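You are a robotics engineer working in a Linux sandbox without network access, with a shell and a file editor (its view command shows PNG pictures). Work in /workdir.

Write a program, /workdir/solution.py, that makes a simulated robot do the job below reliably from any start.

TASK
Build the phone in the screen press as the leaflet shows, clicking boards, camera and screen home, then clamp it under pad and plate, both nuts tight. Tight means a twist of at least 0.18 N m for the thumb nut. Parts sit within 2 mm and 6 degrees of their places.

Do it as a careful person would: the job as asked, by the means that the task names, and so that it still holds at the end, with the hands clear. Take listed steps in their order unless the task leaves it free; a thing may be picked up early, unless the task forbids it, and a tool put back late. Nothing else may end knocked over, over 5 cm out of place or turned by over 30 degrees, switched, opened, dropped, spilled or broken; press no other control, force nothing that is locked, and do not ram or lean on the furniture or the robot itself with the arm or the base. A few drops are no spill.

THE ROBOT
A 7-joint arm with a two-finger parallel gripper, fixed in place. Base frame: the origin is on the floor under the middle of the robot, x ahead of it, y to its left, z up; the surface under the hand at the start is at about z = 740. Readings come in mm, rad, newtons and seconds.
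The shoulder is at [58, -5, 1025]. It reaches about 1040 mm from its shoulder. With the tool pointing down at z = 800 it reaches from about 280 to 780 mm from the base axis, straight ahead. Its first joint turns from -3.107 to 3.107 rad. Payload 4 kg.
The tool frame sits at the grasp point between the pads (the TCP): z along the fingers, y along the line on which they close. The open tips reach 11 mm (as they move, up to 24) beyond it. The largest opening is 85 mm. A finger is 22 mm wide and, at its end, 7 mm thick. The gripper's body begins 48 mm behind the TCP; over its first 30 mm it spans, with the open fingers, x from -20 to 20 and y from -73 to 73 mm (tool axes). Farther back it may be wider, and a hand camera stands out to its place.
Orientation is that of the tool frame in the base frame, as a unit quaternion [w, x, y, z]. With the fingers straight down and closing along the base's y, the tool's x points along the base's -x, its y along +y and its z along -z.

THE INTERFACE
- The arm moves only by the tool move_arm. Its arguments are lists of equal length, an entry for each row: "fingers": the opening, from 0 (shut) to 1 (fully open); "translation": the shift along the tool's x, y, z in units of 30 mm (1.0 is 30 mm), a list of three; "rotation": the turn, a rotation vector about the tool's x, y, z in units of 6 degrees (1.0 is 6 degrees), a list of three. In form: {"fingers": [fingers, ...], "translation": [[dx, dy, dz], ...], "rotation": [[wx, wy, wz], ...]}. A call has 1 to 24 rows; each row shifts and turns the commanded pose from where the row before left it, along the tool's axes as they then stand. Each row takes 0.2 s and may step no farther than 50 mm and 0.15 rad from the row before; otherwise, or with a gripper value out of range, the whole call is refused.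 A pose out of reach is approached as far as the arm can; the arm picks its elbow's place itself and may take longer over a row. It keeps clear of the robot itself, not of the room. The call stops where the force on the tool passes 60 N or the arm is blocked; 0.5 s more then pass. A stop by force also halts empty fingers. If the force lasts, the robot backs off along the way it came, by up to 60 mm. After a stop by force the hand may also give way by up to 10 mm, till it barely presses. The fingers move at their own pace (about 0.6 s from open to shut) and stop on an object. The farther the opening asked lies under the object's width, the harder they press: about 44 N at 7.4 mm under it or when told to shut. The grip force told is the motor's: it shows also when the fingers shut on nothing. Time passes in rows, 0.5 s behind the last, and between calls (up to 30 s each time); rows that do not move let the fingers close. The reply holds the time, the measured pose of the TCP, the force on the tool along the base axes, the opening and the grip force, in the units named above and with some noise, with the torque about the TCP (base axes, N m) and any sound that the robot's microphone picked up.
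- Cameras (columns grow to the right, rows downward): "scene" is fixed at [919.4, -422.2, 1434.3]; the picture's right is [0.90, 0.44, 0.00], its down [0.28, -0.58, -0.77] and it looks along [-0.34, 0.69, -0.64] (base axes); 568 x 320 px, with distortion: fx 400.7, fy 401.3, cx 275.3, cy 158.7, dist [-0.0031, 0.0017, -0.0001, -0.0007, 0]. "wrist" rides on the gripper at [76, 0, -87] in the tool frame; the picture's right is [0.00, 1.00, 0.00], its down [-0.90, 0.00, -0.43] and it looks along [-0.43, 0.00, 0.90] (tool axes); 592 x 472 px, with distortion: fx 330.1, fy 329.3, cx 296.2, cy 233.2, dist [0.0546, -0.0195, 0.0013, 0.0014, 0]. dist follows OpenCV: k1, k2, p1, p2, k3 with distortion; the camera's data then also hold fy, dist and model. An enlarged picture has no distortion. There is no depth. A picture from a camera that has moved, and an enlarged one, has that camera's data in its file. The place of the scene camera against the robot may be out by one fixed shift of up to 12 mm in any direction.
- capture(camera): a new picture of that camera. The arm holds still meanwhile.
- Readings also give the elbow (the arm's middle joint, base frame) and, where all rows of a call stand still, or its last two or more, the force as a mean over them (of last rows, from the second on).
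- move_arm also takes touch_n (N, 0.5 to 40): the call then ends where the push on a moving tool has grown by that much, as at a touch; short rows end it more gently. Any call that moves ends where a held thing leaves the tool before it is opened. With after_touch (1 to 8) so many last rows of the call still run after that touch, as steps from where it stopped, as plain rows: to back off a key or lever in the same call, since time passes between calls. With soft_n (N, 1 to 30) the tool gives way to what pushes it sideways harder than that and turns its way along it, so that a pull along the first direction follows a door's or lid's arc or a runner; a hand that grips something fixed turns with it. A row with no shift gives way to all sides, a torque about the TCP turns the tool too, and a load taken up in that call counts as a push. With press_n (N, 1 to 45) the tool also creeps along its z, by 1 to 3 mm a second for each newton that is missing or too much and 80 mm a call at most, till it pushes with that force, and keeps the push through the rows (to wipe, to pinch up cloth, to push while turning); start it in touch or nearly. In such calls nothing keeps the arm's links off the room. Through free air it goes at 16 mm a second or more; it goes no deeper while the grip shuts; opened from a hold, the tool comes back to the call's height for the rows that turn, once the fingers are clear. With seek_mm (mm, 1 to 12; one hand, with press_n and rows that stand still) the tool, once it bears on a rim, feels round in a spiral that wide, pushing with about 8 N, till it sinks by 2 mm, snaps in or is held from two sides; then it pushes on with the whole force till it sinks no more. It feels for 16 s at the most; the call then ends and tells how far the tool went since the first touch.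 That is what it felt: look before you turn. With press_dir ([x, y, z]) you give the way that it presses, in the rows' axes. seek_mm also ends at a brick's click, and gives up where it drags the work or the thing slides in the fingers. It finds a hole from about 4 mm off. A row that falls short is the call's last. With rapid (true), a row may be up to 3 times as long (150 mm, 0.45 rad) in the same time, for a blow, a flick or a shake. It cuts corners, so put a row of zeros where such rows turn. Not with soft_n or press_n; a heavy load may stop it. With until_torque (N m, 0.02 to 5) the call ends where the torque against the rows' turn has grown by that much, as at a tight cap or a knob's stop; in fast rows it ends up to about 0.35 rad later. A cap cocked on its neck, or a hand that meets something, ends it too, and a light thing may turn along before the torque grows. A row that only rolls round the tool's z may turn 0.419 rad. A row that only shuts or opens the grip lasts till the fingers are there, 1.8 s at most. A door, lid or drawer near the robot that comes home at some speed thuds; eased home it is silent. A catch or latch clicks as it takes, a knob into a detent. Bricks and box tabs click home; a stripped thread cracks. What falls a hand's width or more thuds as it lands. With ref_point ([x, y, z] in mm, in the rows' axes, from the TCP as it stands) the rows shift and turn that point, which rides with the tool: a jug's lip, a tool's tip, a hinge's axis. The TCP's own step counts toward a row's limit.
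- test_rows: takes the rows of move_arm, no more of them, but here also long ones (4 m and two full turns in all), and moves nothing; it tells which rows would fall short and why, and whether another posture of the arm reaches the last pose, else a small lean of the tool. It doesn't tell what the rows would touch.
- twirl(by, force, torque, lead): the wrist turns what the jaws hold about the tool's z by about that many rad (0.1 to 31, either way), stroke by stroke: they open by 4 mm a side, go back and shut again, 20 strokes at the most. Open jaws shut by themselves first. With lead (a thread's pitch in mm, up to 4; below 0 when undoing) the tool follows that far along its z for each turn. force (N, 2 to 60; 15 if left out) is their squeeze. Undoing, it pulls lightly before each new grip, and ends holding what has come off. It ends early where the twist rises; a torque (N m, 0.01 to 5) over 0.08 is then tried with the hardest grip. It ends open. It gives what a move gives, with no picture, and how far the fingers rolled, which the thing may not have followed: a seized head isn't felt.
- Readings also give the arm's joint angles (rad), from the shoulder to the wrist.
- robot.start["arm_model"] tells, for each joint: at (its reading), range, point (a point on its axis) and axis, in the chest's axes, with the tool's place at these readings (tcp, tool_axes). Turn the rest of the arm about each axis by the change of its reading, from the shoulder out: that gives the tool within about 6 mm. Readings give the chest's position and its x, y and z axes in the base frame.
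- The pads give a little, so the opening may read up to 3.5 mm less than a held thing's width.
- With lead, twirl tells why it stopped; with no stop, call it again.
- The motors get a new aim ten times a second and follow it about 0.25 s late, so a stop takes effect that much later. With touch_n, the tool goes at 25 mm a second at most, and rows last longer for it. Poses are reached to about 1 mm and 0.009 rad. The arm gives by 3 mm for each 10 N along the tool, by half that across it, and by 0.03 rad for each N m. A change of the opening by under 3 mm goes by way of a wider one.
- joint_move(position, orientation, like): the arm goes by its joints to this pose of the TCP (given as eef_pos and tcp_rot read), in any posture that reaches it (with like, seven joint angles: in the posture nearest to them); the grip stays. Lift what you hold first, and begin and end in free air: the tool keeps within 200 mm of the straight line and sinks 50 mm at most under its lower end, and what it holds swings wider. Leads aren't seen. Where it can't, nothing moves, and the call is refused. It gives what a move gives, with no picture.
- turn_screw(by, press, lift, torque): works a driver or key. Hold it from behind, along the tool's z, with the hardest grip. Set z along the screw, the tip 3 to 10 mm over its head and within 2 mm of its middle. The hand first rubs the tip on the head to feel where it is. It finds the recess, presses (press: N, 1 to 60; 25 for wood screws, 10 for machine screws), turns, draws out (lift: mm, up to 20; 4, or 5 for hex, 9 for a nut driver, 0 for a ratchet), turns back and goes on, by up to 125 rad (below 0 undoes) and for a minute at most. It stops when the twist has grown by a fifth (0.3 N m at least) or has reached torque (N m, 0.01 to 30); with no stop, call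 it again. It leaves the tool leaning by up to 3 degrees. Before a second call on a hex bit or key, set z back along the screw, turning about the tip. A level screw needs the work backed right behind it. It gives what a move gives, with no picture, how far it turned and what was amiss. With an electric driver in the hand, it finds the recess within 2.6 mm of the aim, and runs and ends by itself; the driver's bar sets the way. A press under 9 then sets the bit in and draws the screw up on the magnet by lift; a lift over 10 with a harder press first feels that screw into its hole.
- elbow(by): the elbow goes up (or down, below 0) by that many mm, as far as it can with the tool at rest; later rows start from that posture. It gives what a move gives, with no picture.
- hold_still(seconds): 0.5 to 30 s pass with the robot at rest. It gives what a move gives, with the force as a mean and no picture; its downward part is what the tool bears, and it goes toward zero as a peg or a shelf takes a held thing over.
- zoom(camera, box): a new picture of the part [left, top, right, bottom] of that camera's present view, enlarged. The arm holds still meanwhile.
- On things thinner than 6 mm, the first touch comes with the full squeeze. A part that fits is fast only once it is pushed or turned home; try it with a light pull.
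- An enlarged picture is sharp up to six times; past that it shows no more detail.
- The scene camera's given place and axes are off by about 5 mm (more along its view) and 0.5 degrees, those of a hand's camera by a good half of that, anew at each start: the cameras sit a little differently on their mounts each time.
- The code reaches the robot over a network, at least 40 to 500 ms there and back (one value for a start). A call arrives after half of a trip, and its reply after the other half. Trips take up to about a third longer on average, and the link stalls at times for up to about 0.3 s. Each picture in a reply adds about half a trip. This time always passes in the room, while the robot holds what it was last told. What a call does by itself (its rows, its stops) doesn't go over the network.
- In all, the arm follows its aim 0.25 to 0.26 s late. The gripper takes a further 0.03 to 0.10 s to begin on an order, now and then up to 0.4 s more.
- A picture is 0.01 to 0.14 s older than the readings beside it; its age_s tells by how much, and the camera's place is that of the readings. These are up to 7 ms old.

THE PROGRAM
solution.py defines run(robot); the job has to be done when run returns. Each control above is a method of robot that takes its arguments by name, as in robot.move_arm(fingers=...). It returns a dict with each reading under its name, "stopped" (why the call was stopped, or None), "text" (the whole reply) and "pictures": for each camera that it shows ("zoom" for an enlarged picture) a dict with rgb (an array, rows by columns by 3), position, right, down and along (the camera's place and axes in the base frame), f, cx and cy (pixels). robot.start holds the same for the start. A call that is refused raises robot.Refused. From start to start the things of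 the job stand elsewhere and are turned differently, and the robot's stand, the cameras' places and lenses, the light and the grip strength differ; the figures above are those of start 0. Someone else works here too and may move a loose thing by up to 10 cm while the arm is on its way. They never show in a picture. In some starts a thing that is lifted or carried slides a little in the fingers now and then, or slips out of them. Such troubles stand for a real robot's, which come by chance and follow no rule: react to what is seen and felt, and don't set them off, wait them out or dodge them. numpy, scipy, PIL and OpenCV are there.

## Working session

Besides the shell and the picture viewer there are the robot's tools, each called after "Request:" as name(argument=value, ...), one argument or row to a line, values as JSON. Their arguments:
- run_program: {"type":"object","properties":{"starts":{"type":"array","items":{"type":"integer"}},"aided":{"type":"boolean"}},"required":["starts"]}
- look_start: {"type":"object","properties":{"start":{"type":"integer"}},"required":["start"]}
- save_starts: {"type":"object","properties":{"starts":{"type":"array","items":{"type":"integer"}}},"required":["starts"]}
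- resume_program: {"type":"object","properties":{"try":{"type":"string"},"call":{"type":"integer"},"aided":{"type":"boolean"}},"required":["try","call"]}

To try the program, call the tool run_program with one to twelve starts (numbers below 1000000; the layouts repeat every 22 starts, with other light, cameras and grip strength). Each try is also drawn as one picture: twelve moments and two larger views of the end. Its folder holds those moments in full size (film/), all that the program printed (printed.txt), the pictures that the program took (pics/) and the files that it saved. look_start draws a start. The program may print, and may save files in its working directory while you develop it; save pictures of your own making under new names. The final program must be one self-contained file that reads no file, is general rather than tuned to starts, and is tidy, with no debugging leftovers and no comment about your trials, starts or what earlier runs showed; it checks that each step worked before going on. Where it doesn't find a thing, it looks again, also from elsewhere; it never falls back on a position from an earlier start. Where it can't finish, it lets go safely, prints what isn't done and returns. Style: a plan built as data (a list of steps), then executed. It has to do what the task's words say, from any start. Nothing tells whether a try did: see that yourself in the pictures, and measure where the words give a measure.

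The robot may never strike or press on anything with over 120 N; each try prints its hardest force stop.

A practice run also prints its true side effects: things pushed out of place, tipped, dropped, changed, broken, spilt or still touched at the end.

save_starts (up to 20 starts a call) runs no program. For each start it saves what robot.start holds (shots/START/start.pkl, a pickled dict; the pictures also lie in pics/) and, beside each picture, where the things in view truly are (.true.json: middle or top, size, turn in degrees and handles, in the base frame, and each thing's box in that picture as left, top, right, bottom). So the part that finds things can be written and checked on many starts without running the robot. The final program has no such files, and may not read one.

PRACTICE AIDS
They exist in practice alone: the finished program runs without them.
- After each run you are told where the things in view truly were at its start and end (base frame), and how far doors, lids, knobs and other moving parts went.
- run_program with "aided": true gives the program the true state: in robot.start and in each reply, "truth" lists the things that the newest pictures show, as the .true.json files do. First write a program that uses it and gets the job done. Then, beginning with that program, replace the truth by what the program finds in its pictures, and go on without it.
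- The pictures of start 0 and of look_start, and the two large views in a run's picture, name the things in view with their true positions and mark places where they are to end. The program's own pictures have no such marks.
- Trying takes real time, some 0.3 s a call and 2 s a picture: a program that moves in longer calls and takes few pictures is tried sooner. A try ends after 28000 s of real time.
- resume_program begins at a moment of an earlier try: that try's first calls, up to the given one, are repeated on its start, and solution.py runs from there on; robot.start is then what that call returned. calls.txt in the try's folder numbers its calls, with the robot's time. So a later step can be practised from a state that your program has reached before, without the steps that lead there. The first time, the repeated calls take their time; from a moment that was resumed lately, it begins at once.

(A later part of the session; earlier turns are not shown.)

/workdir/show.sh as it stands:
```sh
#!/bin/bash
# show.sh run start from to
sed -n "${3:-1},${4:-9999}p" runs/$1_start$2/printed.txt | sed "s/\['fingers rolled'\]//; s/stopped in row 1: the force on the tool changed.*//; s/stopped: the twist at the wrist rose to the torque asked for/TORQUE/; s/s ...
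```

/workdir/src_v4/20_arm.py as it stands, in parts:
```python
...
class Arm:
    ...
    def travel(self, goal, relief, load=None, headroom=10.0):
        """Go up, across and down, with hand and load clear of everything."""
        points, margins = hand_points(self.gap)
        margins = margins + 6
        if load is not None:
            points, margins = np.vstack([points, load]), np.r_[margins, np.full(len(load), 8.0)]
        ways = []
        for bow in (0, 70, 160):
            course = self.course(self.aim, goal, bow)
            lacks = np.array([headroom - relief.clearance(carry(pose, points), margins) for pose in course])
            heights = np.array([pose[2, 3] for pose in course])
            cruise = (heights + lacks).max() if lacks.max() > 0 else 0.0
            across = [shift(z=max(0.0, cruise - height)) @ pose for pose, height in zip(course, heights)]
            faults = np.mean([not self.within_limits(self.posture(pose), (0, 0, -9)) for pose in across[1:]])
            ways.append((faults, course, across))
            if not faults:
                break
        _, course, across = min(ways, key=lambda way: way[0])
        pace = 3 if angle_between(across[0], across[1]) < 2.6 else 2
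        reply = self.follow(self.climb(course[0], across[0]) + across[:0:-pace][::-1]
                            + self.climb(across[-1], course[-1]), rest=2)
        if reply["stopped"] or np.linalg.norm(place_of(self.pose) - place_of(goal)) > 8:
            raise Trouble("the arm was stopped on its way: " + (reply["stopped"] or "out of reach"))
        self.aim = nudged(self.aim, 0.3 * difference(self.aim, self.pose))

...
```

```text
== run down (nut 2) t=1669 calls=999 pics=206
  look nut 2 q 0.65 err [0.4 0.1 0.2] yaw 0 tilt 3/0 
       level q 0.63 dz -0.27 tilt 2.57 err [ 0.6  0.3 -0. ] yaw 0 tilt 0/0
  pick nut 2 q 0.79 moved [ 0.02 -0.16  0.  ] skew 0.0 slant 0.0 cost 0.0
   closed 27.1 23.0 [-0.39 -0.   -0.22] [-0.12  0.18 -0.02]
   gauge q 0.79 [-1.18  0.43  0.15  0.08 -0.62  0.04] err [ 0.5 -0.2 -0. ] yaw 0 tilt 0/0
   base press q 0.54 [0.16 0.26 0.37] lack 0
   down [0.42 0.19 0.43] slack 0.8 [ 0.6  0.9 -0.8]
   twirl 15.71 fingers rolled: 15.708 | strokes: 6
   nut on stud q 0.7 [82.    0.02  3.47] 0.65 err [0.8 0.3 0.6] yaw 0 tilt 1/0
   twirl 9.88 fingers rolled: 9.879 | strokes: 5
   nut on stud q 0.65 [81.66  0.06  1.96] 0.39 err [0.6 0.5 0. ] yaw 0 tilt 0/0
== tighten t=1838 calls=1044 pics=215
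  review press q 0.48 [-0.08  0.4  -0.    0.   -0.    0.02]
   nut heights [1.85 1.95]
   twirl 10.4 fingers rolled: 10.402 | strokes: 5
   twirl 11.02 fingers rolled: 11.03 | strokes: 5
   nut heights [0.15 0.15]
   wring [-0.01  0.04 -0.01  0.01  0.04 -0.02  0.08 -0.01] [26.8 26.8 26.8 26.8 26.8 26.8 26.8 26.8 26.8] 4 0
   wring [-0.01 -0.03 -0.01 -0.02  0.   -0.04 -0.04 -0.03] [26.8 26.8 26.8 26.8 26.8 26.8 26.8 26.8 26.8] 4 0
   wring [ 0.05  0.01 -0.04  0.03 -0.02  0.01  0.04  0.05] [26.5 26.5 26.5 26.5 26.5 26.5 26.5 26.5 26.5] 4 0
   wring [0.08 0.05 0.03 0.12 0.19 0.05 0.07 0.03] [25.1 25.1 25.1 25.1 25.1 25.1 25.1 25.1 25.1] 4 0
   wring [0.1  0.14 0.09 0.17 0.17 0.15 0.14 0.16] [25.1 24.9 24.9 24.9 24.9 24.9 24.9 24.9 24.9] 4 0
   wring [-0.03  0.22  0.29  0.17  0.24  0.1   0.18  0.24] [26.4 25.8 25.1 25.1 25.1 25.3 25.3 25.3 25.3] 4 0
   wring [0.   0.32 0.38 0.25 0.2  0.2  0.52] [26.8 25.9 24.8 24.8 25.2 25.2 25.2 25.2] 4 0
  review press q 0.38 [ 0.02 -0.03 -0.    0.   -0.   -0.31]
   wring [-0.07  0.41  0.28  0.25  0.29  0.52] [26.4 25.5 25.3 25.3 25.3 25.3 25.3] 4 0
  review press q 0.43 [-0.08 -0.13 -0.    0.   -0.   -0.02]
   wring [0.39 0.32 0.36 0.6 ] [25.7 24.8 24.8 24.8 25.7] 4 0
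  review press q 0.49 [-0.07  0.01 -0.    0.   -0.   -0.05]
   wring [0.59] [25.2 25.2] 4 0
  review press q 0.51 [ 0.27  0.12 -0.    0.   -0.    0.04]
   wring [ 0.17  0.02 -0.2   0.37  0.59] [26.7 26.7 26.5 25.2 25.2 25.8] 4 0
  review press q 0.31 [-0.22  0.21 -0.    0.   -0.   -0.06]
   wring [0.41 0.53] [25.7 25.2 25.3] 4 0
  review press q 0.37 [ 0.05 -0.31 -0.    0.   -0.   -0.02]
   nut heights [-0.46 -0.31]
The phone is built and clamped.
t=2483 calls=1449 pics=229

start 75: the program ran to its end; ended at 2379 s after 1486 calls; force stops 0; side effects: none; picture: runs/024_start75/film.png
truly, at the start (base frame, mm): phone housing middle [502.0, 417.0, 749.0], turned -45.0 degrees; card reader middle [686.0, -28.0, 756.0], turned -45.0 degrees; loudspeaker middle [672.0, 64.0, 756.0], turned -45.0 degrees; vibration motor middle [707.0, 28.0, 756.0], turned -45.0 degrees; phone battery middle [342.0, 392.0, 749.0], turned 8.0 degrees; foam pad middle [806.0, 120.0, 750.0], turned -45.0 degrees; pressure plate middle [520.0, 145.0, 757.0], turned -45.0 degrees; main board middle [481.0, 401.0, 753.0], turned 57.0 degrees; charging board middle [615.0, 42.0, 756.0], turned -45.0 degrees; selfie camera middle [651.0, 7.0, 756.0], turned -45.0 degrees; new screen middle [440.0, 355.0, 753.0], turned -45.0 degrees; thumb nut middle [871.0, 49.0, 751.0], turned 56.0 degrees; thumb nut middle [822.0, -56.0, 748.0], turned 166.0 degrees; blue job board middle [583.0, 209.0, 746.0], turned -45.0 degrees; screen press middle [612.0, 237.0, 773.0], turned -45.0 degrees
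truly, at the end (base frame, mm): phone housing middle [611.0, 236.0, 769.0], turned -45.0 degrees; foam pad middle [611.0, 237.0, 780.0], turned -45.0 degrees; pressure plate middle [611.0, 237.0, 788.0], turned -45.0 degrees; new screen middle [611.0, 236.0, 773.0], turned -45.0 degrees; thumb nut middle [669.0, 178.0, 800.0], turned 61.0 degrees; thumb nut middle [554.0, 295.0, 800.0], turned 2.0 degrees; blue job board middle [583.0, 208.0, 746.0], turned -45.0 degrees; screen press middle [612.0, 236.0, 773.0], turned -45.0 degrees; screen leaflet middle [829.0, 396.0, 873.0], turned -40.0 degrees
 0.4 err [-0.8 -0.8  0.1] yaw 0 tilt 0/0
   twirl 12.5 fingers rolled: 12.497 | strokes: 5
   nut on stud q 0.65 [82.38 -0.15  1.8 ] 0.12 err [-0.5 -0.6 -0. ] yaw 0 tilt 0/0
== tighten t=1664 calls=983 pics=216
  review press q 0.51 [-0.07 -0.51 -0.    0.   -0.    0.02]
   nut heights [1.35 1.55]
   twirl 7.21 fingers rolled: 7.208 | strokes: 4
   twirl 8.47 fingers rolled: 8.465 | strokes: 4
   nut heights [0.1 0.1]
   wring [ 0.02 -0.03 -0.02  0.   -0.05 -0.02 -0.01 -0.04] [26.4 26.4 26.4 26.4 26.4 26.4 26.4 26.4 26.4] 4 0
   wring [-0.05 -0.02 -0.04 -0.01 -0.03 -0.04  0.06  0.03] [25. 25. 25. 25. 25. 25. 25. 25. 25.] 4 0
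   wring [ 0.03  0.02  0.   -0.03 -0.03 -0.06 -0.03 -0.02] [24.9 24.9 24.9 24.9 24.9 24.9 24.9 24.9 24.9] 4 0
   wring [-0.03 -0.01  0.02  0.    0.    0.04  0.06 -0.04] [26.7 26.7 26.7 26.7 26.7 26.7 26.7 26.7 26.1] 4 0
   wring [ 0.08  0.05  0.    0.   -0.03  0.1   0.05  0.05] [26.7 26.7 26.7 26.7 26.3 25.9 25.1 25.  25. ] 4 0
   wring [ 0.05  0.09  0.09  0.11  0.14  0.11  0.01 -0.11] [26.6 26.6 26.6 26.6 26.6 26.6 26.6 26.3 25.1] 4 0
   wring [0.04 0.1  0.2  0.15 0.1  0.09 0.06 0.09] [26.8 25.9 25.  25.  25.  25.  25.  25.  25.4] 4 0
   wring [-0.02 -0.11  0.15  0.23  0.17  0.26  0.23  0.19] [26.6 26.4 25.2 24.6 24.6 24.6 25.2 25.2 25.2] 4 0
   wring [-0.01  0.22  0.2   0.15  0.26  0.28  0.26  0.29] [26.8 25.9 24.7 25.2 25.2 25.2 25.2 25.2 25.2] 4 0
   wring [-0.04  0.31  0.36  0.33  0.17  0.35  0.24  0.15] [26.5 25.2 25.  25.  25.  25.  25.  25.7 26.6] 4 0
  review press q 0.47 [ 0.06  0.02 -0.    0.   -0.   -0.14]
   wring [-0.03  0.23  0.33  0.23  0.09  0.08  0.01  0.2 ] [26.3 25.3 25.2 26.3 26.9 26.9 26.5 25.4 25.1] 4 0
  review press q 0.52 [-0.07  0.03 -0.    0.   -0.    0.01]
   wring [ 0.47  0.24  0.16  0.14  0.04 -0.09  0.43  0.4 ] [25.3 25.5 26.5 27.1 27.1 26.4 25.6 25.1 26.5] 4 0
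  review press q 0.53 [-0.22 -0.19 -0.    0.   -0.   -0.05]
   wring [-0.12  0.23  0.48  0.16  0.27  0.13  0.07 -0.1 ] [26.3 25.9 25.2 25.4 26.5 26.5 26.5 26.4 25.5] 4 0
  review press q 0.43 [ 0.3  -0.09 -0.    0.   -0.   -0.04]
   wring [ 0.35  0.24  0.15  0.2   0.   -0.07  0.27  0.33] [25.6 25.  26.6 26.7 26.7 26.4 25.8 25.2 26.2] 4 0
  review press q 0.53 [-0.42  0.21 -0.    0.   -0.    0.02]
   wring [ 0.02 -0.05  0.29  0.37  0.25  0.12 -0.04 -0.13] [27.  26.4 25.4 25.2 26.1 26.7 26.7 26.2 25.6] 4 0
  review press q 0.46 [ 0.25 -0.18 -0.    0.   -0.   -0.04]
   nut heights [-0.5 -0.4]
The phone is built and clamped.
t=2379 calls=1486 pics=230
```

```bash
cd /workdir; for d in runs/024_start*; do echo "## $d"; grep -E "^(seat|run down|tighten|get bear|letting|looking|withdraw|Traceback)|let go in|heard: pop|left the tool|  comb|  drag|aside" $d/printed.txt | sed 's/the arm was stopped on its way: //' | grep -v "dropped on purpose" | cut -c1-60 | awk '{k=substr($0,1,14); if(k==p){n++}else{if(n)print "      x" n+1; n=0; print} p=k}' | tr -s ' ' | tr '\n' ';' | cut -c1-1100; echo; done
```

```text
## runs/024_start66
 ! let go in row 10 of 17 z 84; aside card reader to [-143.5 84. 19.53] yaw -180.0 ;seat (card reader): the card reader is not in the fingers; comb card reader [(0.79, array([702., 134., 746.])), (0.62;seat (motor): the motor is not in the fingers; comb motor [(0.76, array([743., 64., 753.])), (0.56, arra; ! let go in row 6 of 10 z 57; comb speaker [(0.61, array([684., 142., 748.])), (0.4, arr; ! let go in row 6 of 15 z 79; comb screen [(0.69, array([475., 390., 751.])), (0.58, arr; ! let go in row 11 of 15 z 78; aside screen to [-190. 84. 6.] yaw -0.0 tilt 0.0; aside pad to [-186. 92. 6.] yaw -0.0 tilt 0.0;seat (pad): the pad is no longer where it was seen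; x3; aside pad to [-186. 92. 6.] yaw 180.0 tilt 0.0;seat (pad): the pad is not in the fingers; aside pad to [-186. 92. 6.] yaw -0.0 tilt 0.0; ! let go in row 14 of 24 z 82; comb pad [(0.93, array([723., 341., 754.])), (0.12, array(; aside pad to [-186. 92. 6.] yaw -0.0 tilt 0.0; aside nut 2 to [ 277.28 -111.58 6.84] yaw -30.0 tilt 6.;

## runs/024_start67
 aside main board to [-270. 80. 6.] yaw -0.0 tilt 0.0; ! 209 stopped in row 10: the held thing left the tool; t;seat (card reader): stopped in row 10: the held thing left t; aside card reader to [162. 16. 6.] yaw 180.0 tilt 0.0;seat (card reader): the card reader is not in the fingers; comb card reader [(0.79, array([652., 7., 753.])), (0.69; ! let go in row 15 of 17 z 57; aside card reader to [146. 60. 6.] yaw 90.0 tilt 0.0; ! 515 stopped in row 10: the held thing left the tool; t;seat (battery): stopped in row 10: the held thing left the t; ! 580 stopped in row 3: the held thing left the tool; th;seat (screen): the screen is not in the fingers; comb screen [(0.67, array([403., 389., 750.])), (0.55, arr; x2; aside pad to [198. 36. 6.] yaw -0.0 tilt 0.0; ! let go in row 9 of 12 z 89; comb nut 2 [(0.98, array([537., 132., 748.])), (0.89, arra; x2; ! 1092 heard: pop;

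## runs/024_start68
 aside battery to [170. 48. 6.] yaw -0.0 tilt 0.0; ! let go in row 7 of 15 z 79; comb housing [(0.8, array([489., 416., 746.])), (0.04, arr; aside main board to [-150. 80. 6.] yaw -90.0 tilt 0.0; ! let go in row 3 of 10 z 57; comb charging board [(0.52, array([579., 76., 748.])), (0; ! let go in row 8 of 10 z 57; comb charging board [(0.33, array([556., 207., 746.])), (0; ! let go in row 5 of 10 z 73; comb charging board [(0.35, array([556., 207., 746.])), (0; ! let go in row 15 of 17 z 57;seat (screen): the screen is not in the fingers; comb screen [(0.62, array([405., 391., 751.])), (0.53, arr; x2; aside nut 2 to [154.42 55.28 6.84] yaw 120.0 tilt 6.0;

## runs/024_start69
 aside battery to [146. 24. 6.] yaw 180.0 tilt 0.0; aside main board to [-186. 76. 6.] yaw -90.0 tilt 0.0;seat (main board): the main board is not in the fingers; comb main board [(0.61, array([470., 430., 746.])), (0.17,;seat (main board): the main board is no longer where it was ; comb main board [(0.66, array([416., 513., 746.])), (0.34,; ! let go in row 10 of 23 z 83; comb main board [(0.63, array([468., 436., 747.])), (0.2, ; ! let go in row 3 of 10 z 57; aside plate to [-202. 92. 6.] yaw 0.0 tilt 0.0; comb charging board [(0.6, array([579., 77., 748.])), (0.; ! let go in row 6 of 10 z 57; comb speaker [(0.62, array([568., 189., 746.])), (0.4, arr; aside speaker to [210. 0. 6.] yaw 0.0 tilt 0.0; x3; ! 743 stopped in row 7: the held thing left the tool; th;seat (battery): row 1 steps farther than a row can; nothing ; ! 760 stopped in row 3: the held thing left the tool; th;seat (battery): the battery is not in the fingers; comb battery [(0.56, array([665., 155., 746.])), (0.25, ar; ! 902 stopped in row 16: the held thing left the tool; t;seat (pad): stopped in row 16: the held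 th

## runs/024_start70
 ! let go in row 8 of 15 z 78; comb housing [(0.64, array([506., 458., 758.])), (0.05, ar; ! let go in row 10 of 17 z 82; comb motor [(0.61, array([625., 263., 767.])), (0.59, arra; drag motor 5 0; ! let go in row 9 of 13 z 84; aside battery to [-154. 88. 6.] yaw -0.0 tilt 0.0; aside pad to [186. 68. 6.] yaw 180.0 tilt 0.0; ! let go in row 7 of 14 z 82; comb pad [(0.96, array([708., 250., 745.])), (0.36, array(;seat (pad): the pad is not in its place; x2; ! let go in row 7 of 12 z 90; comb nut 1 [(0.96, array([636., 235., 748.])), (0.76, arra; aside nut 2 to [158.88 32.56 11.97] yaw 144.8 tilt 48.3;

## runs/024_start71
 ! 249 stopped in row 9: the held thing left the tool; th;seat (camera): stopped in row 9: the held thing left the too; aside camera to [147.84 17.25 21.03] yaw 60.0 tilt 93.0; ! let go in row 13 of 26 z 46; aside camera to [147.84 17.25 19.83] yaw 150.0 tilt 93.0; ! let go in row 41 of 46 z 83; aside nut 1 to [142. 12. 6.] yaw -66.0 tilt 0.0; aside nut 2 to [154. 20. 6.] yaw -42.0 tilt 0.0; ! let go in row 30 of 46 z 36; aside nut 2 to [154. 20. 6.] yaw -60.0 tilt 0.0;

## runs/024_start72
 aside main board to [146. 12. 6.] yaw -90.0 tilt 0.0; ! let go in row 9 of 15 z 79; comb housing [(0.6, array([566., 477., 764.])), (0.54, arr; aside housing to [-190. 88. 6.] yaw 0.0 tilt 0.0; ! let go in row 6 of 12 z 69; comb housing [(0.65, array([548., 499., 759.])), (0.05, ar; ! let go in row 5 of 13 z 82; comb housing [(0.58, array([548., 501., 759.])), (0.04, ar; ! let go in row 4 of 12 z 81; comb housing [(0.65, array([547., 500., 759.])), (0.04, ar; aside battery to [-162. 88. 6.] yaw 180.0 tilt 0.0; aside pad to [186. 20. 6.] yaw 180.0 tilt 0.0; ! let go in row 13 of 14 z 63;seat (pad): the pad is not in its place; aside nut 1 to [-138.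 68. 6.] yaw -66.0 tilt 0.0; aside nut 2 to [ 281.28 -111.58 6.84] yaw -30.0 tilt 6.;

## runs/024_start73
 comb battery [(0.14, array([308., 558., 767.])), (0.12, ar; x5; comb nut 2 [(0.39, array([ 86., 477., 748.])), (0.38, arra; x6; aside main board to [158. 72. 6.] yaw -0.0 tilt 0.0; ! 347 stopped in row 12: the held thing left the tool; t;seat (housing): stopped in row 12: the held thing left the t; ! let go in row 13 of 15 z 50; aside main board to [158. 44. 6.] yaw 90.0 tilt 0.0; ! let go in row 9 of 19 z 84; aside main board to [158. 60. 6.] yaw -0.0 tilt 0.0; ! let go in row 12 of 13 z 56; ! 518 stopped in row 9: the held thing left the tool; th;seat (card reader): stopped in row 9: the held thing left th; ! let go in row 8 of 10 z 57; comb charging board [(0.56, array([479., 341., 744.])), (0; aside charging board to [150. 20. 6.] yaw 90.0 tilt 0.0; x2; ! 859 heard: pop; aside battery to [170. 36. 6.] yaw 180.0 tilt 0.0; ! let go in row 24 of 34 z 80;seat (screen): the screen is not in the fingers; comb screen [(0.42, array([332., 530., 751.])), (0.36, arr; x2; ! 1118 stopped in row 8: the held thing left the tool; t;seat (plate): stopped in row 8: the held thing left the tool;r

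## runs/024_start74
 drag housing 11 270; ! 127 stopped in row 12: the held thing left the tool; t;seat (housing): stopped in row 12: the held thing left the t; ! let go in row 4 of 13 z 79; comb housing [(0.72, array([385., 366., 761.])), (0.66, ar; aside main board to [-154. 76. 6.] yaw -90.0 tilt 0.0; ! let go in row 15 of 17 z 34; ! 245 stopped in row 16: the held thing left the tool; t;seat (main board): stopped in row 16: the held thing left th; aside main board to [-142. 80. 6.] yaw 180.0 tilt 0.0; ! let go in row 11 of 17 z 84; drag card reader 11 90; x2;seat (card reader): there is no way to grip the card reader; comb card reader [(0.8, array([611., 266., 746.])), (0.59,; ! let go in row 4 of 13 z 85; x2; aside nut 1 to [174. 48. 6.] yaw 150.0 tilt 0.0;run down (nut 1): the nut 1 does not settle on its stud;

## runs/024_start75
 aside main board to [146. 24. 6.] yaw 90.0 tilt 0.0; ! let go in row 18 of 22 z 83; x2; comb camera [(0.68, array([653., 59., 746.])), (0.27, arr; ! let go in row 7 of 10 z 57; comb charging board [(0.66, array([602., 141., 746.])), (0; aside screen to [-206. 84. 6.] yaw -0.0 tilt 0.0; ! let go in row 8 of 15 z 78; comb screen [(0.52, array([548., 353., 757.])), (0.11, arr; aside screen to [-190. 84. 6.] yaw -0.0 tilt 0.0; aside nut 1 to [158. 24. 6.] yaw -90.0 tilt 0.0; ! let go in row 4 of 12 z 90; aside nut 2 to [160.46 19.73 10.93] yaw 120.0 tilt 38.0;
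```

```bash
cd /workdir && grep -n -B12 -A8 "heard: pop" runs/024_start73/printed.txt | cut -c1-170
```

```text
225-  review press q 0.74 [ 0.22  0.05 -0.    0.    0.   -0.  ]
226-   check motor q 0.83 [0.21 0.01]
227-== seat (speaker) t=1443 calls=825 pics=243
228-  look speaker q 0.78 err [-0.6  0.4  0. ] yaw 0 tilt 0/0 
229-       level q 0.78 dz -0.52 tilt 0.2 err [-0.7  0.3 -0.5] yaw 0 tilt 0/0
230-  pick speaker q 0.74 moved [ 0.06 -0.01  0.  ] skew 0.0 slant 0.0 cost 1.59
231-   closed 19.6 25.4 [-0.89 -0.    0.3 ] [-0.25 -0.15  0.12]
232-   gauge q 0.55 [ 0.05  0.17  0.52 -0.    0.1  -1.6 ] err [-0.2 -0.4 -0.4] yaw 1 tilt 0/1
233-   base housing q 0.88 [-0.04  0.03 -0.01] lack 1.25
234-   down [0.31 0.77 0.79] slack 1.85 [ 1.3 -0.9  1. ]
235-   touch [-0.13 -0.3  -0.15] [-0.83 -0.87  3.47] 3
236-   push [-0.06 -0.22 -0.15] [-0.15 -0.75  7.07] 3
237:    ! 859 heard: pop
238-  review press q 0.68 [-0.13  0.15  0.   -0.    0.    0.01]
239-   check speaker q 0.79 [-0.49  0.26]
240-== seat (battery) t=1497 calls=865 pics=250
241-  look battery q 0.9 err [ 0.  -0.4  0.1] yaw 0 tilt 7/7 
242-       level q 0.43 dz 2.37 tilt 6.88 err [-0.6 -0.8  2.5] yaw 0 tilt 0/7
243-  aside battery to [170.  36.   6.] yaw 180.0 tilt 0.0
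244-  pick battery q 0.93 moved [-0.2   0.33 -0.  ] skew 0.0 slant 6.88 cost 0.0
245-   closed 59.4 21.5 [-0.17  0.    0.19] [-0.3  -0.09  1.26]
```

```bash
cd /workdir && W=150 ./show.sh 024 73 1 75 | grep -v "level q" | cut -c1-130; echo ...; W=150 ./show.sh 024 73 168 226 | grep -v "level q"; sed -n 850,862p runs/024_start73/calls.txt | cut -c1-220
```

```text
== get bearings t=0 calls=0 pics=0
press [506.98 407.82 751.46] yaw -45.1 tilt 1.1 q 0.61 gains [1.01 0.99 1.  ]
leaflet [-48.32 294.52 134.18] yaw -12.6 tilt 59.7 (np.float64(225.36293164702647), 161.0)
touch [766.14 765.84]
press [505.03 413.68 745.99] yaw -44.9 tilt 0.0 q 0.75 mount [ 1.76 -0.77  1.16] [-0.13  0.07 -0.03]
board [ -0.79 -40.03  -6.  ] yaw -0.1 tilt 0.0 q 0.65
  look battery q 0.23 err [ 128.4 -210.5   -7.1] yaw -5 tilt 28/7 
  look battery q 0.22 err [ 149.7 -229.5  -12.8] yaw 1 tilt 10/7 
  look battery q 0.26 err [-132.9  232.     1.1] yaw 86 tilt 5/7 
  look battery q 0.24 err [ 167.8 -175.7    1.1] yaw -87 tilt 10/7 
  look battery q 0.07 err [ 179.4 -201.9   20.1] yaw 61 tilt 44/7 
  look battery q 0.15 err [ 200.8 -144.9    2.5] yaw 176 tilt 8/7 
  look main board q 0.83 err [-0.3 -0.  -0.1] yaw -0 tilt 1/0 
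  look housing q 0.84 err [-0.3 -0.1 -0.6] yaw -0 tilt 0/0 
  look screen q 0.83 err [-0.7 -0.3 -0. ] yaw 0 tilt 1/0 
  look plate q 0.91 err [-0.7 -0.2 -0.5] yaw 0 tilt 2/0 
  look charging board q 0.63 err [-0.1  0.  -0.7] yaw -0 tilt 2/0 
  look camera q 0.9 err [-0.  -0.2 -0.2] yaw -0 tilt 2/0 
  look card reader q 0.83 err [-0.5 -0.4 -0. ] yaw -0 tilt 2/0 
  look motor q 0.86 err [-0.6 -0.  -0.4] yaw -0 tilt 3/0 
  look speaker q 0.82 err [-0.7  0.4 -0. ] yaw 0 tilt 0/0 
  look pad q 0.98 err [-0.5 -0.4 -1. ] yaw -0 tilt 0/0 
  look nut 1 q 0.27 err [-0.1  1.5 -5.7] yaw 0 tilt 5/0 
  look nut 1 q 0.63 err [-0.4 -0.1  0. ] yaw 0 tilt 1/0 
  look nut 2 q 0.3 err [-2.  -0.6  2.4] yaw 0 tilt 42/0 
  look nut 2 q 0.22 err [-177.2 -213.5    6.1] yaw 0 tilt 96/0 
  comb battery [(0.14, array([308., 558., 767.])), (0.12, array([310., 556., 766.])), (0.08, array([ 11., 527., 739.])), (0.06, ar
  look battery q 0.25 err [-74.9 292.6  -6.3] yaw 87 tilt 1/7 
  look battery q 0.26 err [-66.9 309.9  33.5] yaw 87 tilt 1/7 
  look battery q 0.21 err [-360.7  263.4    5.6] yaw -2 tilt 6/7 
  look battery q 0.1 err [-96.2 328.8  -2.9] yaw -100 tilt 9/7 
  comb battery [(0.11, array([307., 558., 748.])), (0.09, array([306., 563., 762.])), (0.08, array([302., 566., 759.])), (0.07, ar
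  look battery q 0.26 err [-66.3 295.4   6.7] yaw -3 tilt 1/7 
  look battery q 0.22 err [-72.2 298.1   7.2] yaw 87 tilt 0/7 
  look battery q 0.22 err [-62.4 298.6  22.3] yaw 87 tilt 1/7 
  look battery q 0.17 err [-24.9 333.2   3.5] yaw 88 tilt 1/7 
  comb battery [(0.24, array([444., 450., 770.])), (0.13, array([302., 565., 765.])), (0.11, array([305., 560., 764.])), (0.07, ar
  look battery q 0.29 err [ 70.8 185.5  18.8] yaw 87 tilt 0/7 
  look battery q 0.22 err [-71.8 311.9  28.8] yaw 87 tilt 2/7 
  look battery q 0.24 err [-71.6 310.8  27.4] yaw 87 tilt 1/7 
  look battery q 0.19 err [-92.7 328.3   4.8] yaw -93 tilt 20/7 
  comb battery [(0.13, array([308., 557., 750.])), (0.12, array([306., 569., 777.])), (0.07, array([403., 473., 744.])), (0.06, ar
  look battery q 0.27 err [-67.2 295.9   5.7] yaw -3 tilt 0/7 
  look battery q 0.25 err [-67.3 311.9  34.8] yaw 87 tilt 2/7 
  look battery q 0.12 err [ 33.1 213.3   3.9] yaw 177 tilt 15/7 
  look battery q 0.12 err [-87.4 329.   14.2] yaw 177 tilt 23/7 
  comb battery [(0.61, array([373., 262., 744.])), (0.16, array([407., 300., 750.])), (0.13, array([396., 239., 744.])), (0.04, ar
  look battery q 0.9 err [-0.7 -0.1  0.7] yaw 0 tilt 7/7 
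  comb nut 2 [(0.39, array([ 86., 477., 748.])), (0.38, array([ 75., 487., 748.])), (0.38, array([ 96., 466., 748.])), (0.37, arra
  look nut 2 q 0.0 err [-478.5  -17.2    2. ] yaw 0 tilt 0/0 
  look nut 2 q 0.0 err [-489.1   -6.6    2. ] yaw 0 tilt 0/0 
  look nut 2 q 0.0 err [-467.8  -27.9    2. ] yaw 0 tilt 0/0 
  look nut 2 q 0.0 err [-498.6    5.     2. ] yaw 0 tilt 0/0 
  comb nut 2 [(0.5, array([378., 648., 748.])), (0.48, array([386., 642., 770.])), (0.45, array([368., 649., 770.])), (0.44, array
  look nut 2 q 0.0 err [-186.4  153.9    2. ] yaw 0 tilt 0/0 
  look nut 2 q 0.0 err [-177.9  147.5   24. ] yaw 0 tilt 0/0 
  look nut 2 q 0.0 err [-196.   154.9   24. ] yaw 0 tilt 0/0 
  look nut 2 q 0.0 err [-200.2  146.4    2. ] yaw 0 tilt 0/0 
  comb nut 2 [(0.39, array([299., 539., 770.])), (0.39, array([288., 550., 748.])), (0.39, array([188., 387., 748.])), (0.39, arra
  look nut 2 q 0.0 err [-265.3   45.3   24. ] yaw 0 tilt 0/0 
  look nut 2 q 0.0 err [-275.9   55.9    2. ] yaw 0 tilt 0/0 
  look nut 2 q 0.0 err [-375.6 -107.4    2. ] yaw 0 tilt 0/0 
  look nut 2 q 0.0 err [-265.3   66.5    2. ] yaw 0 tilt 0/0 
...
== seat (camera) t=1053 calls=575 pics=205
  look camera q 0.91 err [-0.8 -0.4 -0.2] yaw -0 tilt 2/0 
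  pick camera q 0.84 moved [-0.06 -0.04  0.  ] skew 0.0 slant 0.0 cost 0.0
   closed 16.5 25.1 [-0.04 -0.    0.33] [0.17 0.03 0.04]
   gauge q 0.71 [-0.32  0.06  0.37  0.15  0.39 -1.72] err [-0.3  0.  -0.6] yaw 2 tilt 0/1
   base housing q 0.68 [-0.06  0.01  0.01] lack 2.95
   down [0.88 0.33 2.64] slack 3.55 [ 0.2 -0.5  0.7]
    ! 618 heard: snap | 
   touch [-0.5  -1.06  0.25] [-1.09 -0.18  3.9 ] 2
   push [-0.46 -1.04  0.15] [-1.45 -0.94  7.65] 2
  review press q 0.76 [-0.02  0.12 -0.   -0.   -0.   -0.  ]
   check camera q 0.78 [-0.11  0.14]
== seat (charging board) t=1122 calls=628 pics=212
  look charging board q 0.68 err [ 0.1  0.3 -0.3] yaw 0 tilt 1/0 
  pick charging board q 0.52 moved [ 0.11  0.24 -0.  ] skew 0.0 slant 0.0 cost 1.34
   closed 22.1 21.1 [-0.14 -0.    0.31] [ 0.02  0.24 -0.01]
    ! let go in row 8 of 10 z 57
seat (charging board): the arm was stopped on its way: dropped on purpose
  review press q 0.69 [ 0.17 -0.04  0.   -0.    0.    0.03]
== seat (charging board) t=1156 calls=649 pics=217
  look charging board q 0.37 err [ -6.2 105.7  24.6] yaw -109 tilt 36/180 
  look charging board q 0.42 err [ -4.9 112.3  26.7] yaw -9 tilt 6/180 
  comb charging board [(0.56, array([479., 341., 744.])), (0.22, array([459., 449., 746.])), (0.21, array([470., 445., 761.])), (0.2, array([547., 409
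  look charging board q 0.64 err [-0.3  0.1 -1.2] yaw -0 tilt 2/180 side
  aside charging board to [150.  20.   6.] yaw 90.0 tilt 0.0
  pick charging board q 0.73 moved [ 0.3  -0.21  0.  ] skew 0.0 slant 0.0 cost 0.0
   closed 19.7 25.5 [0.79 0.   0.25] [0.03 0.01 0.13]
  look charging board q 0.65 err [-0.3  0.5 -1.4] yaw 1 tilt 1/180 side
  aside charging board to [147.84  21.25  17.25] yaw -120.0 tilt 93.0
  pick charging board q 0.86 moved [-1.34  0.86  0.  ] skew 0.0 slant 43.0 cost 0
   closed 19.2 21.6 [ 0.58  0.   -0.1 ] [-0.18  0.26 -0.2 ]
  look charging board q 0.67 err [-0.6 -0.3 -0.2] yaw -0 tilt 3/0 
  pick charging board q 0.74 moved [-0.07 -0.37 -0.  ] skew 0.0 slant 0.0 cost 1.34
   closed 21.9 20.9 [ 0.47  0.   -0.12] [-0.1  -0.05  0.12]
   gauge q 0.38 [ 0.52  0.13  0.16  0.15 -1.12  0.46] err [ 0.1 -0.2 -0.2] yaw -0 tilt 1/0
   base housing q 0.54 [0.39 0.45 0.27] lack 0.25
   down [0.75 0.24 1.06] slack 1.85 [-0.7  0.5  1.7]
    ! 768 heard: snap | 
   touch [-1.27  0.67  0.25] [-1.74 -0.52  3.88] 3
   push [-1.26  0.63  0.15] [-0.39 -0.18  7.97] 3
  review press q 0.68 [-0.09 -0.11  0.   -0.    0.   -0.04]
   check charging board q 0.73 [0.05 0.02]
== seat (motor) t=1382 calls=780 pics=236
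  look motor q 0.85 err [-0.3  0.  -0.5] yaw -0 tilt 2/0 
  pick motor q 0.78 moved [ 0.09 -0.2  -0.  ] skew 0.0 slant 0.0 cost 2.1
   closed 19.5 23.1 [ 0.01 -0.   -0.1 ] [ 0.02 -0.01  0.01]
   gauge q 0.7 [-0.49  0.09  0.37 -0.09  0.61 -0.03] err [-1.1 -1.3 -1.3] yaw -1 tilt 1/4
   base housing q 0.6 [-0.01 -0.04  0.03] lack 1.25
   down [0.17 0.5  0.87] slack 1.85 [-0.8  0.5  0.3]
   touch [ 0.78 -0.5   0.25] [-0.63 -0.61  3.07] 3
   push [ 0.69 -0.41  0.05] [ 0.72 -0.44  8.28] 3
  review press q 0.74 [ 0.22  0.05 -0.    0.    0.   -0.  ]
   check motor q 0.83 [0.21 0.01]
850 1476.3 s move_arm
851 1477.5 s move_arm
852 1479.1 s move_arm
853 1480.8 s move_arm
854 1482.3 s move_arm
855 1483.7 s move_arm
856 1485.2 s move_arm
857 1486.7 s move_arm
858 1488.1 s move_arm
859 1489.2 s move_arm
860 1490.2 s move_arm
861 1492.3 s move_arm
862 1494.0 s move_arm
```

```bash
cd /workdir && for s in 66 67 68 69 73; do echo "## $s"; grep -n -B3 -A4 "not in the fingers" runs/024_start$s/printed.txt | grep -v "level q\|review\|==" | cut -c1-125 | head -30; done
```

```text
## 66
70-  aside card reader to [-143.5    84.     19.53] yaw -180.0 tilt 93.0
71-  pick card reader q 0.39 moved [-1.37  0.48 -0.  ] skew 0.0 slant 43.0 cost 4.88
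72-   closed 8.6 0.0 [-0.13 -0.    0.2 ] [ 0.19 -0.11 -0.47]
73:seat (card reader): the card reader is not in the fingers
76-  look card reader q 0.67 err [-43.9 100.7  26.5] yaw 0 tilt 1/0 side
77-  look card reader q 0.56 err [-43.2 101.   29.5] yaw -0 tilt 2/0 side
--
120-  pick motor q 0.87 moved [ 0.21 -0.23 -0.  ] skew 0.0 slant 0.0 cost 2.1
121-   closed 12.1 0.0 [-0.52 -0.    2.97] [-0.64 -0.1   3.97]
122:seat (motor): the motor is not in the fingers
125-  look motor q 0.91 err [ 0.1  0.5 -0. ] yaw 1 tilt 1/0 
126-  look motor q 0.8 err [ 0.1  0.4 -0.1] yaw 0 tilt 2/0 
--
236-  aside pad to [-186.   92.    6.] yaw 180.0 tilt 0.0
237-  pick pad q 0.0 moved [ 0.03 -0.04  0.  ] skew 0.0 slant 40.11 cost 0.9
238-   closed 47.0 0.0 [ 0.46  0.   -0.06] [ 0.15 -0.08  0.08]
239:seat (pad): the pad is not in the fingers
242-  look pad q 0.53 err [-15.9 -12.6   7.4] yaw 11 tilt 37/0 
243-  look pad q 0.89 err [ 0.3  0.3 -1.1] yaw -0 tilt 0/0 
## 67
75-  aside card reader to [162.  16.   6.] yaw 180.0 tilt 0.0
76-  pick card reader q 0.61 moved [-3.09 -1.64  0.  ] skew 0.0 slant 1.31 cost 2.0
77-   closed 9.0 0.0 [-0.08  0.   -0.29] [ 0.01 -0.27  0.15]
78:seat (card reader): the card reader is not in the fingers
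81-  look card reader q 0.66 err [-14.3  92.4   3.1] yaw -0 tilt 0/0 side
82-  look card reader q 0.01 err [-14.1  92.2   2.8] yaw 21 tilt 53/0 
--
183-  pick screen q 0.79 moved [-0.01 -0.36 -0.  ] skew 0.0 slant 0.0 cost 0.0
184-    ! 580 stopped in row 3: the held thing left the tool; the commanded pose is now the measured one
185-   closed 54.4 0.2 [-0.72  0.    4.33] [0.07 0.27 3.89]
186:seat (screen): the screen is not in the fingers
189-  look screen q 0.79 err [0.3 0.3 0.1] yaw 0 tilt 1/0 
190-  look screen q 0.8 err [ 0.2 -0.1 -0.6] yaw 0 tilt 1/0 
## 68
196-  pick screen q 0.61 moved [-0.35 -0.38 -0.  ] skew 0.0 slant 0.0 cost 0.0
197-   closed 55.2 0.6 [0.5  0.   0.63] [0.17 0.21 1.  ]
198:seat (screen): the screen is not in the fingers
201-  look screen q 0.77 err [-1.2  0.1 -0.1] yaw 0 tilt 1/0 
202-  look screen q 0.82 err [-0.9  0.1  0. ] yaw 0 tilt 0/0 
## 69
62-  pick main board q 0.66 moved [-0.62  0.03  0.  ] skew 0.0 slant 0.0 cost 0.0
63-   closed 29.5 0.4 [-0.15  0.    3.32] [-0.37 -1.    4.4 ]
64:seat (main board): the main board is not in the fingers
67-  look main board q 0.87 err [-0.6 -0.  -0.1] yaw 0 tilt 1/0 
68-  look main board q 0.78 err [-0.6  0.1 -0.2] yaw 0 tilt 1/0 
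--
234-  pick battery q 0.81 moved [0.09 0.1  0.  ] skew 0.0 slant 0.0 cost 0.0
235-    ! 760 stopped in row 3: the held thing left the tool; the commanded pose is now the measured one
236-   closed 49.6 0.1 [ 0.01 -0.    3.68] [-0.09 -0.29  2.84]
237:seat (battery): the battery is not in the fingers
240-  look battery q 0.69 err [-0.6 -0.2 -0.4] yaw -0 tilt 0/0 
241-  look battery q 0.88 err [-0.7 -0.2 -0.4] yaw -0 tilt 0/0 
## 73
268-  pick screen q 0.67 moved [-0.2   0.04 -0.  ] skew 0.0 slant 0.0 cost 0.0
269-   closed 55.2 0.3 [0.   0.   0.64] [-0.13 -0.32  1.01]
270:seat (screen): the screen is not in the fingers
273-  look screen q 0.81 err [-0.7 -0.2  0. ] yaw 0 tilt 1/0 
274-  look screen q 0.85 err [-0.7 -0.2 -0.1] yaw 0 tilt 0/0 
--
329-  pick nut 1 q 0.79 moved [-0.37 -0.38  0.  ] skew 0.0 slant 0.0 cost 0.0
330-   closed 26.7 26.2 [0.36 0.   0.07] [-0.08  0.03  0.29]
331:run down (nut 1): the nut 1 is not in the fingers
332-    ! 1182 stopped in row 1: the held thing left the tool; the commanded pose is now the measured one
335-  look nut 1 q 0.74 err [-0.2 -0.7 -0. ] yaw 0 tilt 2/0 
```

```bash
cd /workdir && for r in 019 020 021 022 023 024; do echo "$r picks $(cat runs/${r}_start*/printed.txt | grep -c '   closed') empty: $(cat runs/${r}_start*/printed.txt | grep '   closed' | awk '$3<5' | wc -l)"; done; grep -h -B2 '   closed' runs/02[0-3]_start*/printed.txt | awk '/closed/ && $3<5 {print p2; print p1; print} {p2=p1;p1=$0}' | cut -c1-120; grep -n "SQUEEZE =" src_v*/*.py; grep -h '   closed' runs/024_start*/printed.txt | tr -d '[]' | awk '{print $6}' | sort -n | awk '{a[NR]=$1} END{for(i=1;i<=20;i++) printf "%s ", a[int(NR*i/20)]; print ""}'
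```

```text
019 picks 124 empty: 10
020 picks 40 empty: 0
021 picks 0 empty: 0
022 picks 43 empty: 6
023 picks 109 empty: 1
024 picks 234 empty: 9
       level q 0.77 dz 0.27 tilt 0.36 err [-0.5  0.2  0.2] yaw -0 tilt 0/0
  pick battery q 0.85 moved [ 0.03  0.22 -0.  ] skew 0.0 slant 0.0 cost 0.0
   closed 48.1 0.0 [0.1 0.  0.3] [0.02 0.12 0.15]
  aside main board to [146.  24.   6.] yaw 90.0 tilt 0.0
  pick main board q 0.68 moved [ 0.02 -0.17  0.  ] skew 0.0 slant 9.16 cost 0.0
   closed 27.5 0.0 [ 0.    0.   -0.04] [0.03 0.25 0.34]
  aside main board to [142.  20.   6.] yaw 180.0 tilt 0.0
  pick main board q 0.61 moved [-0.41 -0.83 -0.  ] skew 0.0 slant 40.68 cost 0.0
   closed 32.6 0.0 [-0.64 -0.    0.17] [-0.06 -0.4   0.42]
       level q 0.43 dz -0.12 tilt 1.9 err [-2.9 -1.1  0.4] yaw 2 tilt 0/2
  pick screen q 0.29 moved [-0.19 -0.95  0.  ] skew 0.0 slant 0.0 cost 0.0
   closed 54.0 1.7 [0.48 0.   1.68] [0.81 0.65 1.76]
       level q 0.26 dz -1.52 tilt 3.03 err [-5.4 -3.   0.4] yaw 7 tilt 0/3
  pick screen q 0.2 moved [-0.03 -1.21 -0.  ] skew 0.0 slant 0.0 cost 0.0
   closed 53.8 1.9 [0.33 0.   1.99] [0.37 0.34 2.15]
  aside screen to [-190.   84.    6.] yaw -0.0 tilt 0.0
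  pick screen q 0.39 moved [-0.19 -0.92  0.  ] skew 0.0 slant 4.22 cost 0.9
   closed 53.4 0.7 [-0.04  0.    0.44] [0.18 0.49 1.43]
       level q 0.65 dz 1.11 tilt 0.17 err [ 0.5  0.8 -0.6] yaw -0 tilt 0/180
  pick main board q 0.52 moved [-0.34  0.21 -0.  ] skew 0.0 slant 0.0 cost 0.0
   closed 29.5 0.3 [-0.26 -0.    3.47] [0.06 0.2  3.94]
src_v1/70_hands.py:4:SQUEEZE = 5.5
src_v2/70_hands.py:3:SQUEEZE = 5.5
src_v3/70_hands.py:3:SQUEEZE = 7.0
src_v4/70_hands.py:3:SQUEEZE = 5.5
-0.53 -0.43 -0.35 -0.28 -0.23 -0.18 -0.13 -0.1 -0.06 0.01 0.03 0.1 0.17 0.2 0.24 0.32 0.37 0.43 0.58 4.33 
```

```bash
cd /workdir && W=125; ./show.sh 024 68 192 212; ./show.sh 024 73 264 283;  ./show.sh 024 66 116 121; ./show.sh 024 67 180 185; ./show.sh 024 69 58 63;  ./show.sh 024 69 222 236
```

```text
   check battery q 0.72 [-0.31 -0.3 ]
== seat (screen) t=999 calls=651 pics=154
  look screen q 0.82 err [-0.2  0.1  0. ] yaw 0 tilt 1/0 
       level q 0.75 dz 0.36 tilt 0.9 err [-0.   0.3  0.4] yaw -0 tilt 0/0
  pick screen q 0.61 moved [-0.35 -0.38 -0.  ] skew 0.0 slant 0.0 cost 0.0
   closed 55.2 0.6 [0.5  0.   0.63] [0.17 0.21 1.  ]
seat (screen): the screen is not in the fingers
  review press q 0.73 [-0.04 -0.05  0.    0.   -0.   -0.03]
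== seat (screen) t=1024 calls=668 pics=159
  look screen q 0.77 err [-1.2  0.1 -0.1] yaw 0 tilt 1/0 
  look screen q 0.82 err [-0.9  0.1  0. ] yaw 0 tilt 0/0 
  comb screen [(0.62, array([405., 391., 751.])), (0.53, array([405., 391., 751.])), (0.09, array([493., 341., 767.])), (0.09, array([470., 
  look screen q 0.79 err [-1.1  0.1  0.1] yaw 0 tilt 1/0 
  look screen q 0.78 err [-1.1  0.1 -0. ] yaw 0 tilt 1/0 
  look screen q 0.09 err [ 96.  -42.5  -3.2] yaw -84 tilt 52/0 
  look screen q 0.09 err [ 78.7 -62.6   8.6] yaw -104 tilt 50/0 
  comb screen [(0.77, array([405., 391., 751.])), (0.61, array([405., 391., 751.])), (0.11, array([468., 343., 749.])), (0.09, array([460., 
  look screen q 0.75 err [-1.1  0.1 -0. ] yaw 0 tilt 1/0 
  look screen q 0.73 err [-1.1  0.2  0.1] yaw 0 tilt 1/0 
       level q 0.77 dz 0.36 tilt 0.07 err [-1.1  0.2  0.4] yaw 0 tilt 0/0
  pick screen q 0.6 moved [-0.3  -0.51 -0.  ] skew 0.0 slant 0.0 cost 0.0
   check battery q 0.71 [ 0.05 -0.38]
== seat (screen) t=1619 calls=942 pics=265
  look screen q 0.79 err [-0.7  0.   0.2] yaw -0 tilt 1/0 
       level q 0.75 dz 0.16 tilt 0.63 err [-0.5  0.1  0.4] yaw -0 tilt 0/0
  pick screen q 0.67 moved [-0.2   0.04 -0.  ] skew 0.0 slant 0.0 cost 0.0
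   closed 55.2 0.3 [0.   0.   0.64] [-0.13 -0.32  1.01]
seat (screen): the screen is not in the fingers
  review press q 0.74 [-0.1   0.07  0.   -0.   -0.   -0.04]
== seat (screen) t=1651 calls=963 pics=270
  look screen q 0.81 err [-0.7 -0.2  0. ] yaw 0 tilt 1/0 
  look screen q 0.85 err [-0.7 -0.2 -0.1] yaw 0 tilt 0/0 
  comb screen [(0.42, array([332., 530., 751.])), (0.36, array([332., 530., 751.])), (0.11, array([455., 476., 743.])), (0.1, array([418., 4
  look screen q 0.72 err [-0.7  0.  -0. ] yaw 0 tilt 0/0 
  look screen q 0.86 err [-0.6  0.1  0.2] yaw 0 tilt 1/0 
  look screen q 0.22 err [122.5 -68.4   2.6] yaw -70 tilt 44/0 
  look screen q 0.14 err [ 99.8 -58.1   6.4] yaw 30 tilt 25/0 
  comb screen [(0.55, array([331., 530., 750.])), (0.45, array([331., 530., 750.])), (0.1, array([462., 482., 751.])), (0.1, array([452., 45
  look screen q 0.8 err [-0.7  0.1  0.2] yaw 0 tilt 1/0 
       level q 0.73 dz 0.15 tilt 0.88 err [-0.2  0.   0.4] yaw -0 tilt 0/0
  pick screen q 0.61 moved [-0.6   0.23 -0.  ] skew 0.0 slant 0.0 cost 0.0
   check charging board q 0.71 [0.06 0.09]
== seat (motor) t=506 calls=359 pics=93
  look motor q 0.91 err [-0.3 -0.2 -0.2] yaw -0 tilt 3/0 
       level q 0.85 dz -0.29 tilt 2.59 err [-0.3 -0.3 -0.5] yaw -0 tilt 0/0
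  pick motor q 0.87 moved [ 0.21 -0.23 -0.  ] skew 0.0 slant 0.0 cost 2.1
   closed 12.1 0.0 [-0.52 -0.    2.97] [-0.64 -0.1   3.97]
== seat (screen) t=732 calls=566 pics=128
  look screen q 0.76 err [-0.2  0.9 -0.1] yaw -0 tilt 1/0 
       level q 0.66 dz 0.49 tilt 0.62 err [-0.   1.2  0.4] yaw -0 tilt 0/0
  pick screen q 0.79 moved [-0.01 -0.36 -0.  ] skew 0.0 slant 0.0 cost 0.0
    ! 580 stopped in row 3: the held thing left the tool
   closed 54.4 0.2 [-0.72  0.    4.33] [0.07 0.27 3.89]
  pick main board q 0.64 moved [-0.1  -0.18 -0.  ] skew 0.0 slant 13.93 cost 1.5
   closed 39.0 23.9 [ 0.35 -0.    0.21] [ 0.21 -0.26  0.32]
  look main board q 0.86 err [-0.  -0.6 -0.5] yaw 0 tilt 1/0 
       level q 0.84 dz 0.1 tilt 0.61 err [-0.  -0.6 -0.4] yaw 0 tilt 0/0
  pick main board q 0.66 moved [-0.62  0.03  0.  ] skew 0.0 slant 0.0 cost 0.0
   closed 29.5 0.4 [-0.15  0.    3.32] [-0.37 -1.    4.4 ]
    o=getattr(s.r,n)(**k); DEV['calls']+=1; DEV['time']=o.get('time',DEV['time'])
    return self._answer()
           ~~~~~~~~~~~~^^
Refused: row 1 steps farther than a row can; nothing moved

  review press q 0.71 [-0.16  0.15  0.   -0.   -0.   -0.06]
== seat (battery) t=1407 calls=749 pics=185
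  look battery q 0.9 err [-0.5  0.2 -0.4] yaw -0 tilt 0/0 
       level q 0.89 dz -0.02 tilt 0.25 err [-0.6  0.2 -0.4] yaw -0 tilt 0/0
  pick battery q 0.81 moved [0.09 0.1  0.  ] skew 0.0 slant 0.0 cost 0.0
    ! 760 stopped in row 3: the held thing left the tool
   closed 49.6 0.1 [ 0.01 -0.    3.68] [-0.09 -0.29  2.84]
```

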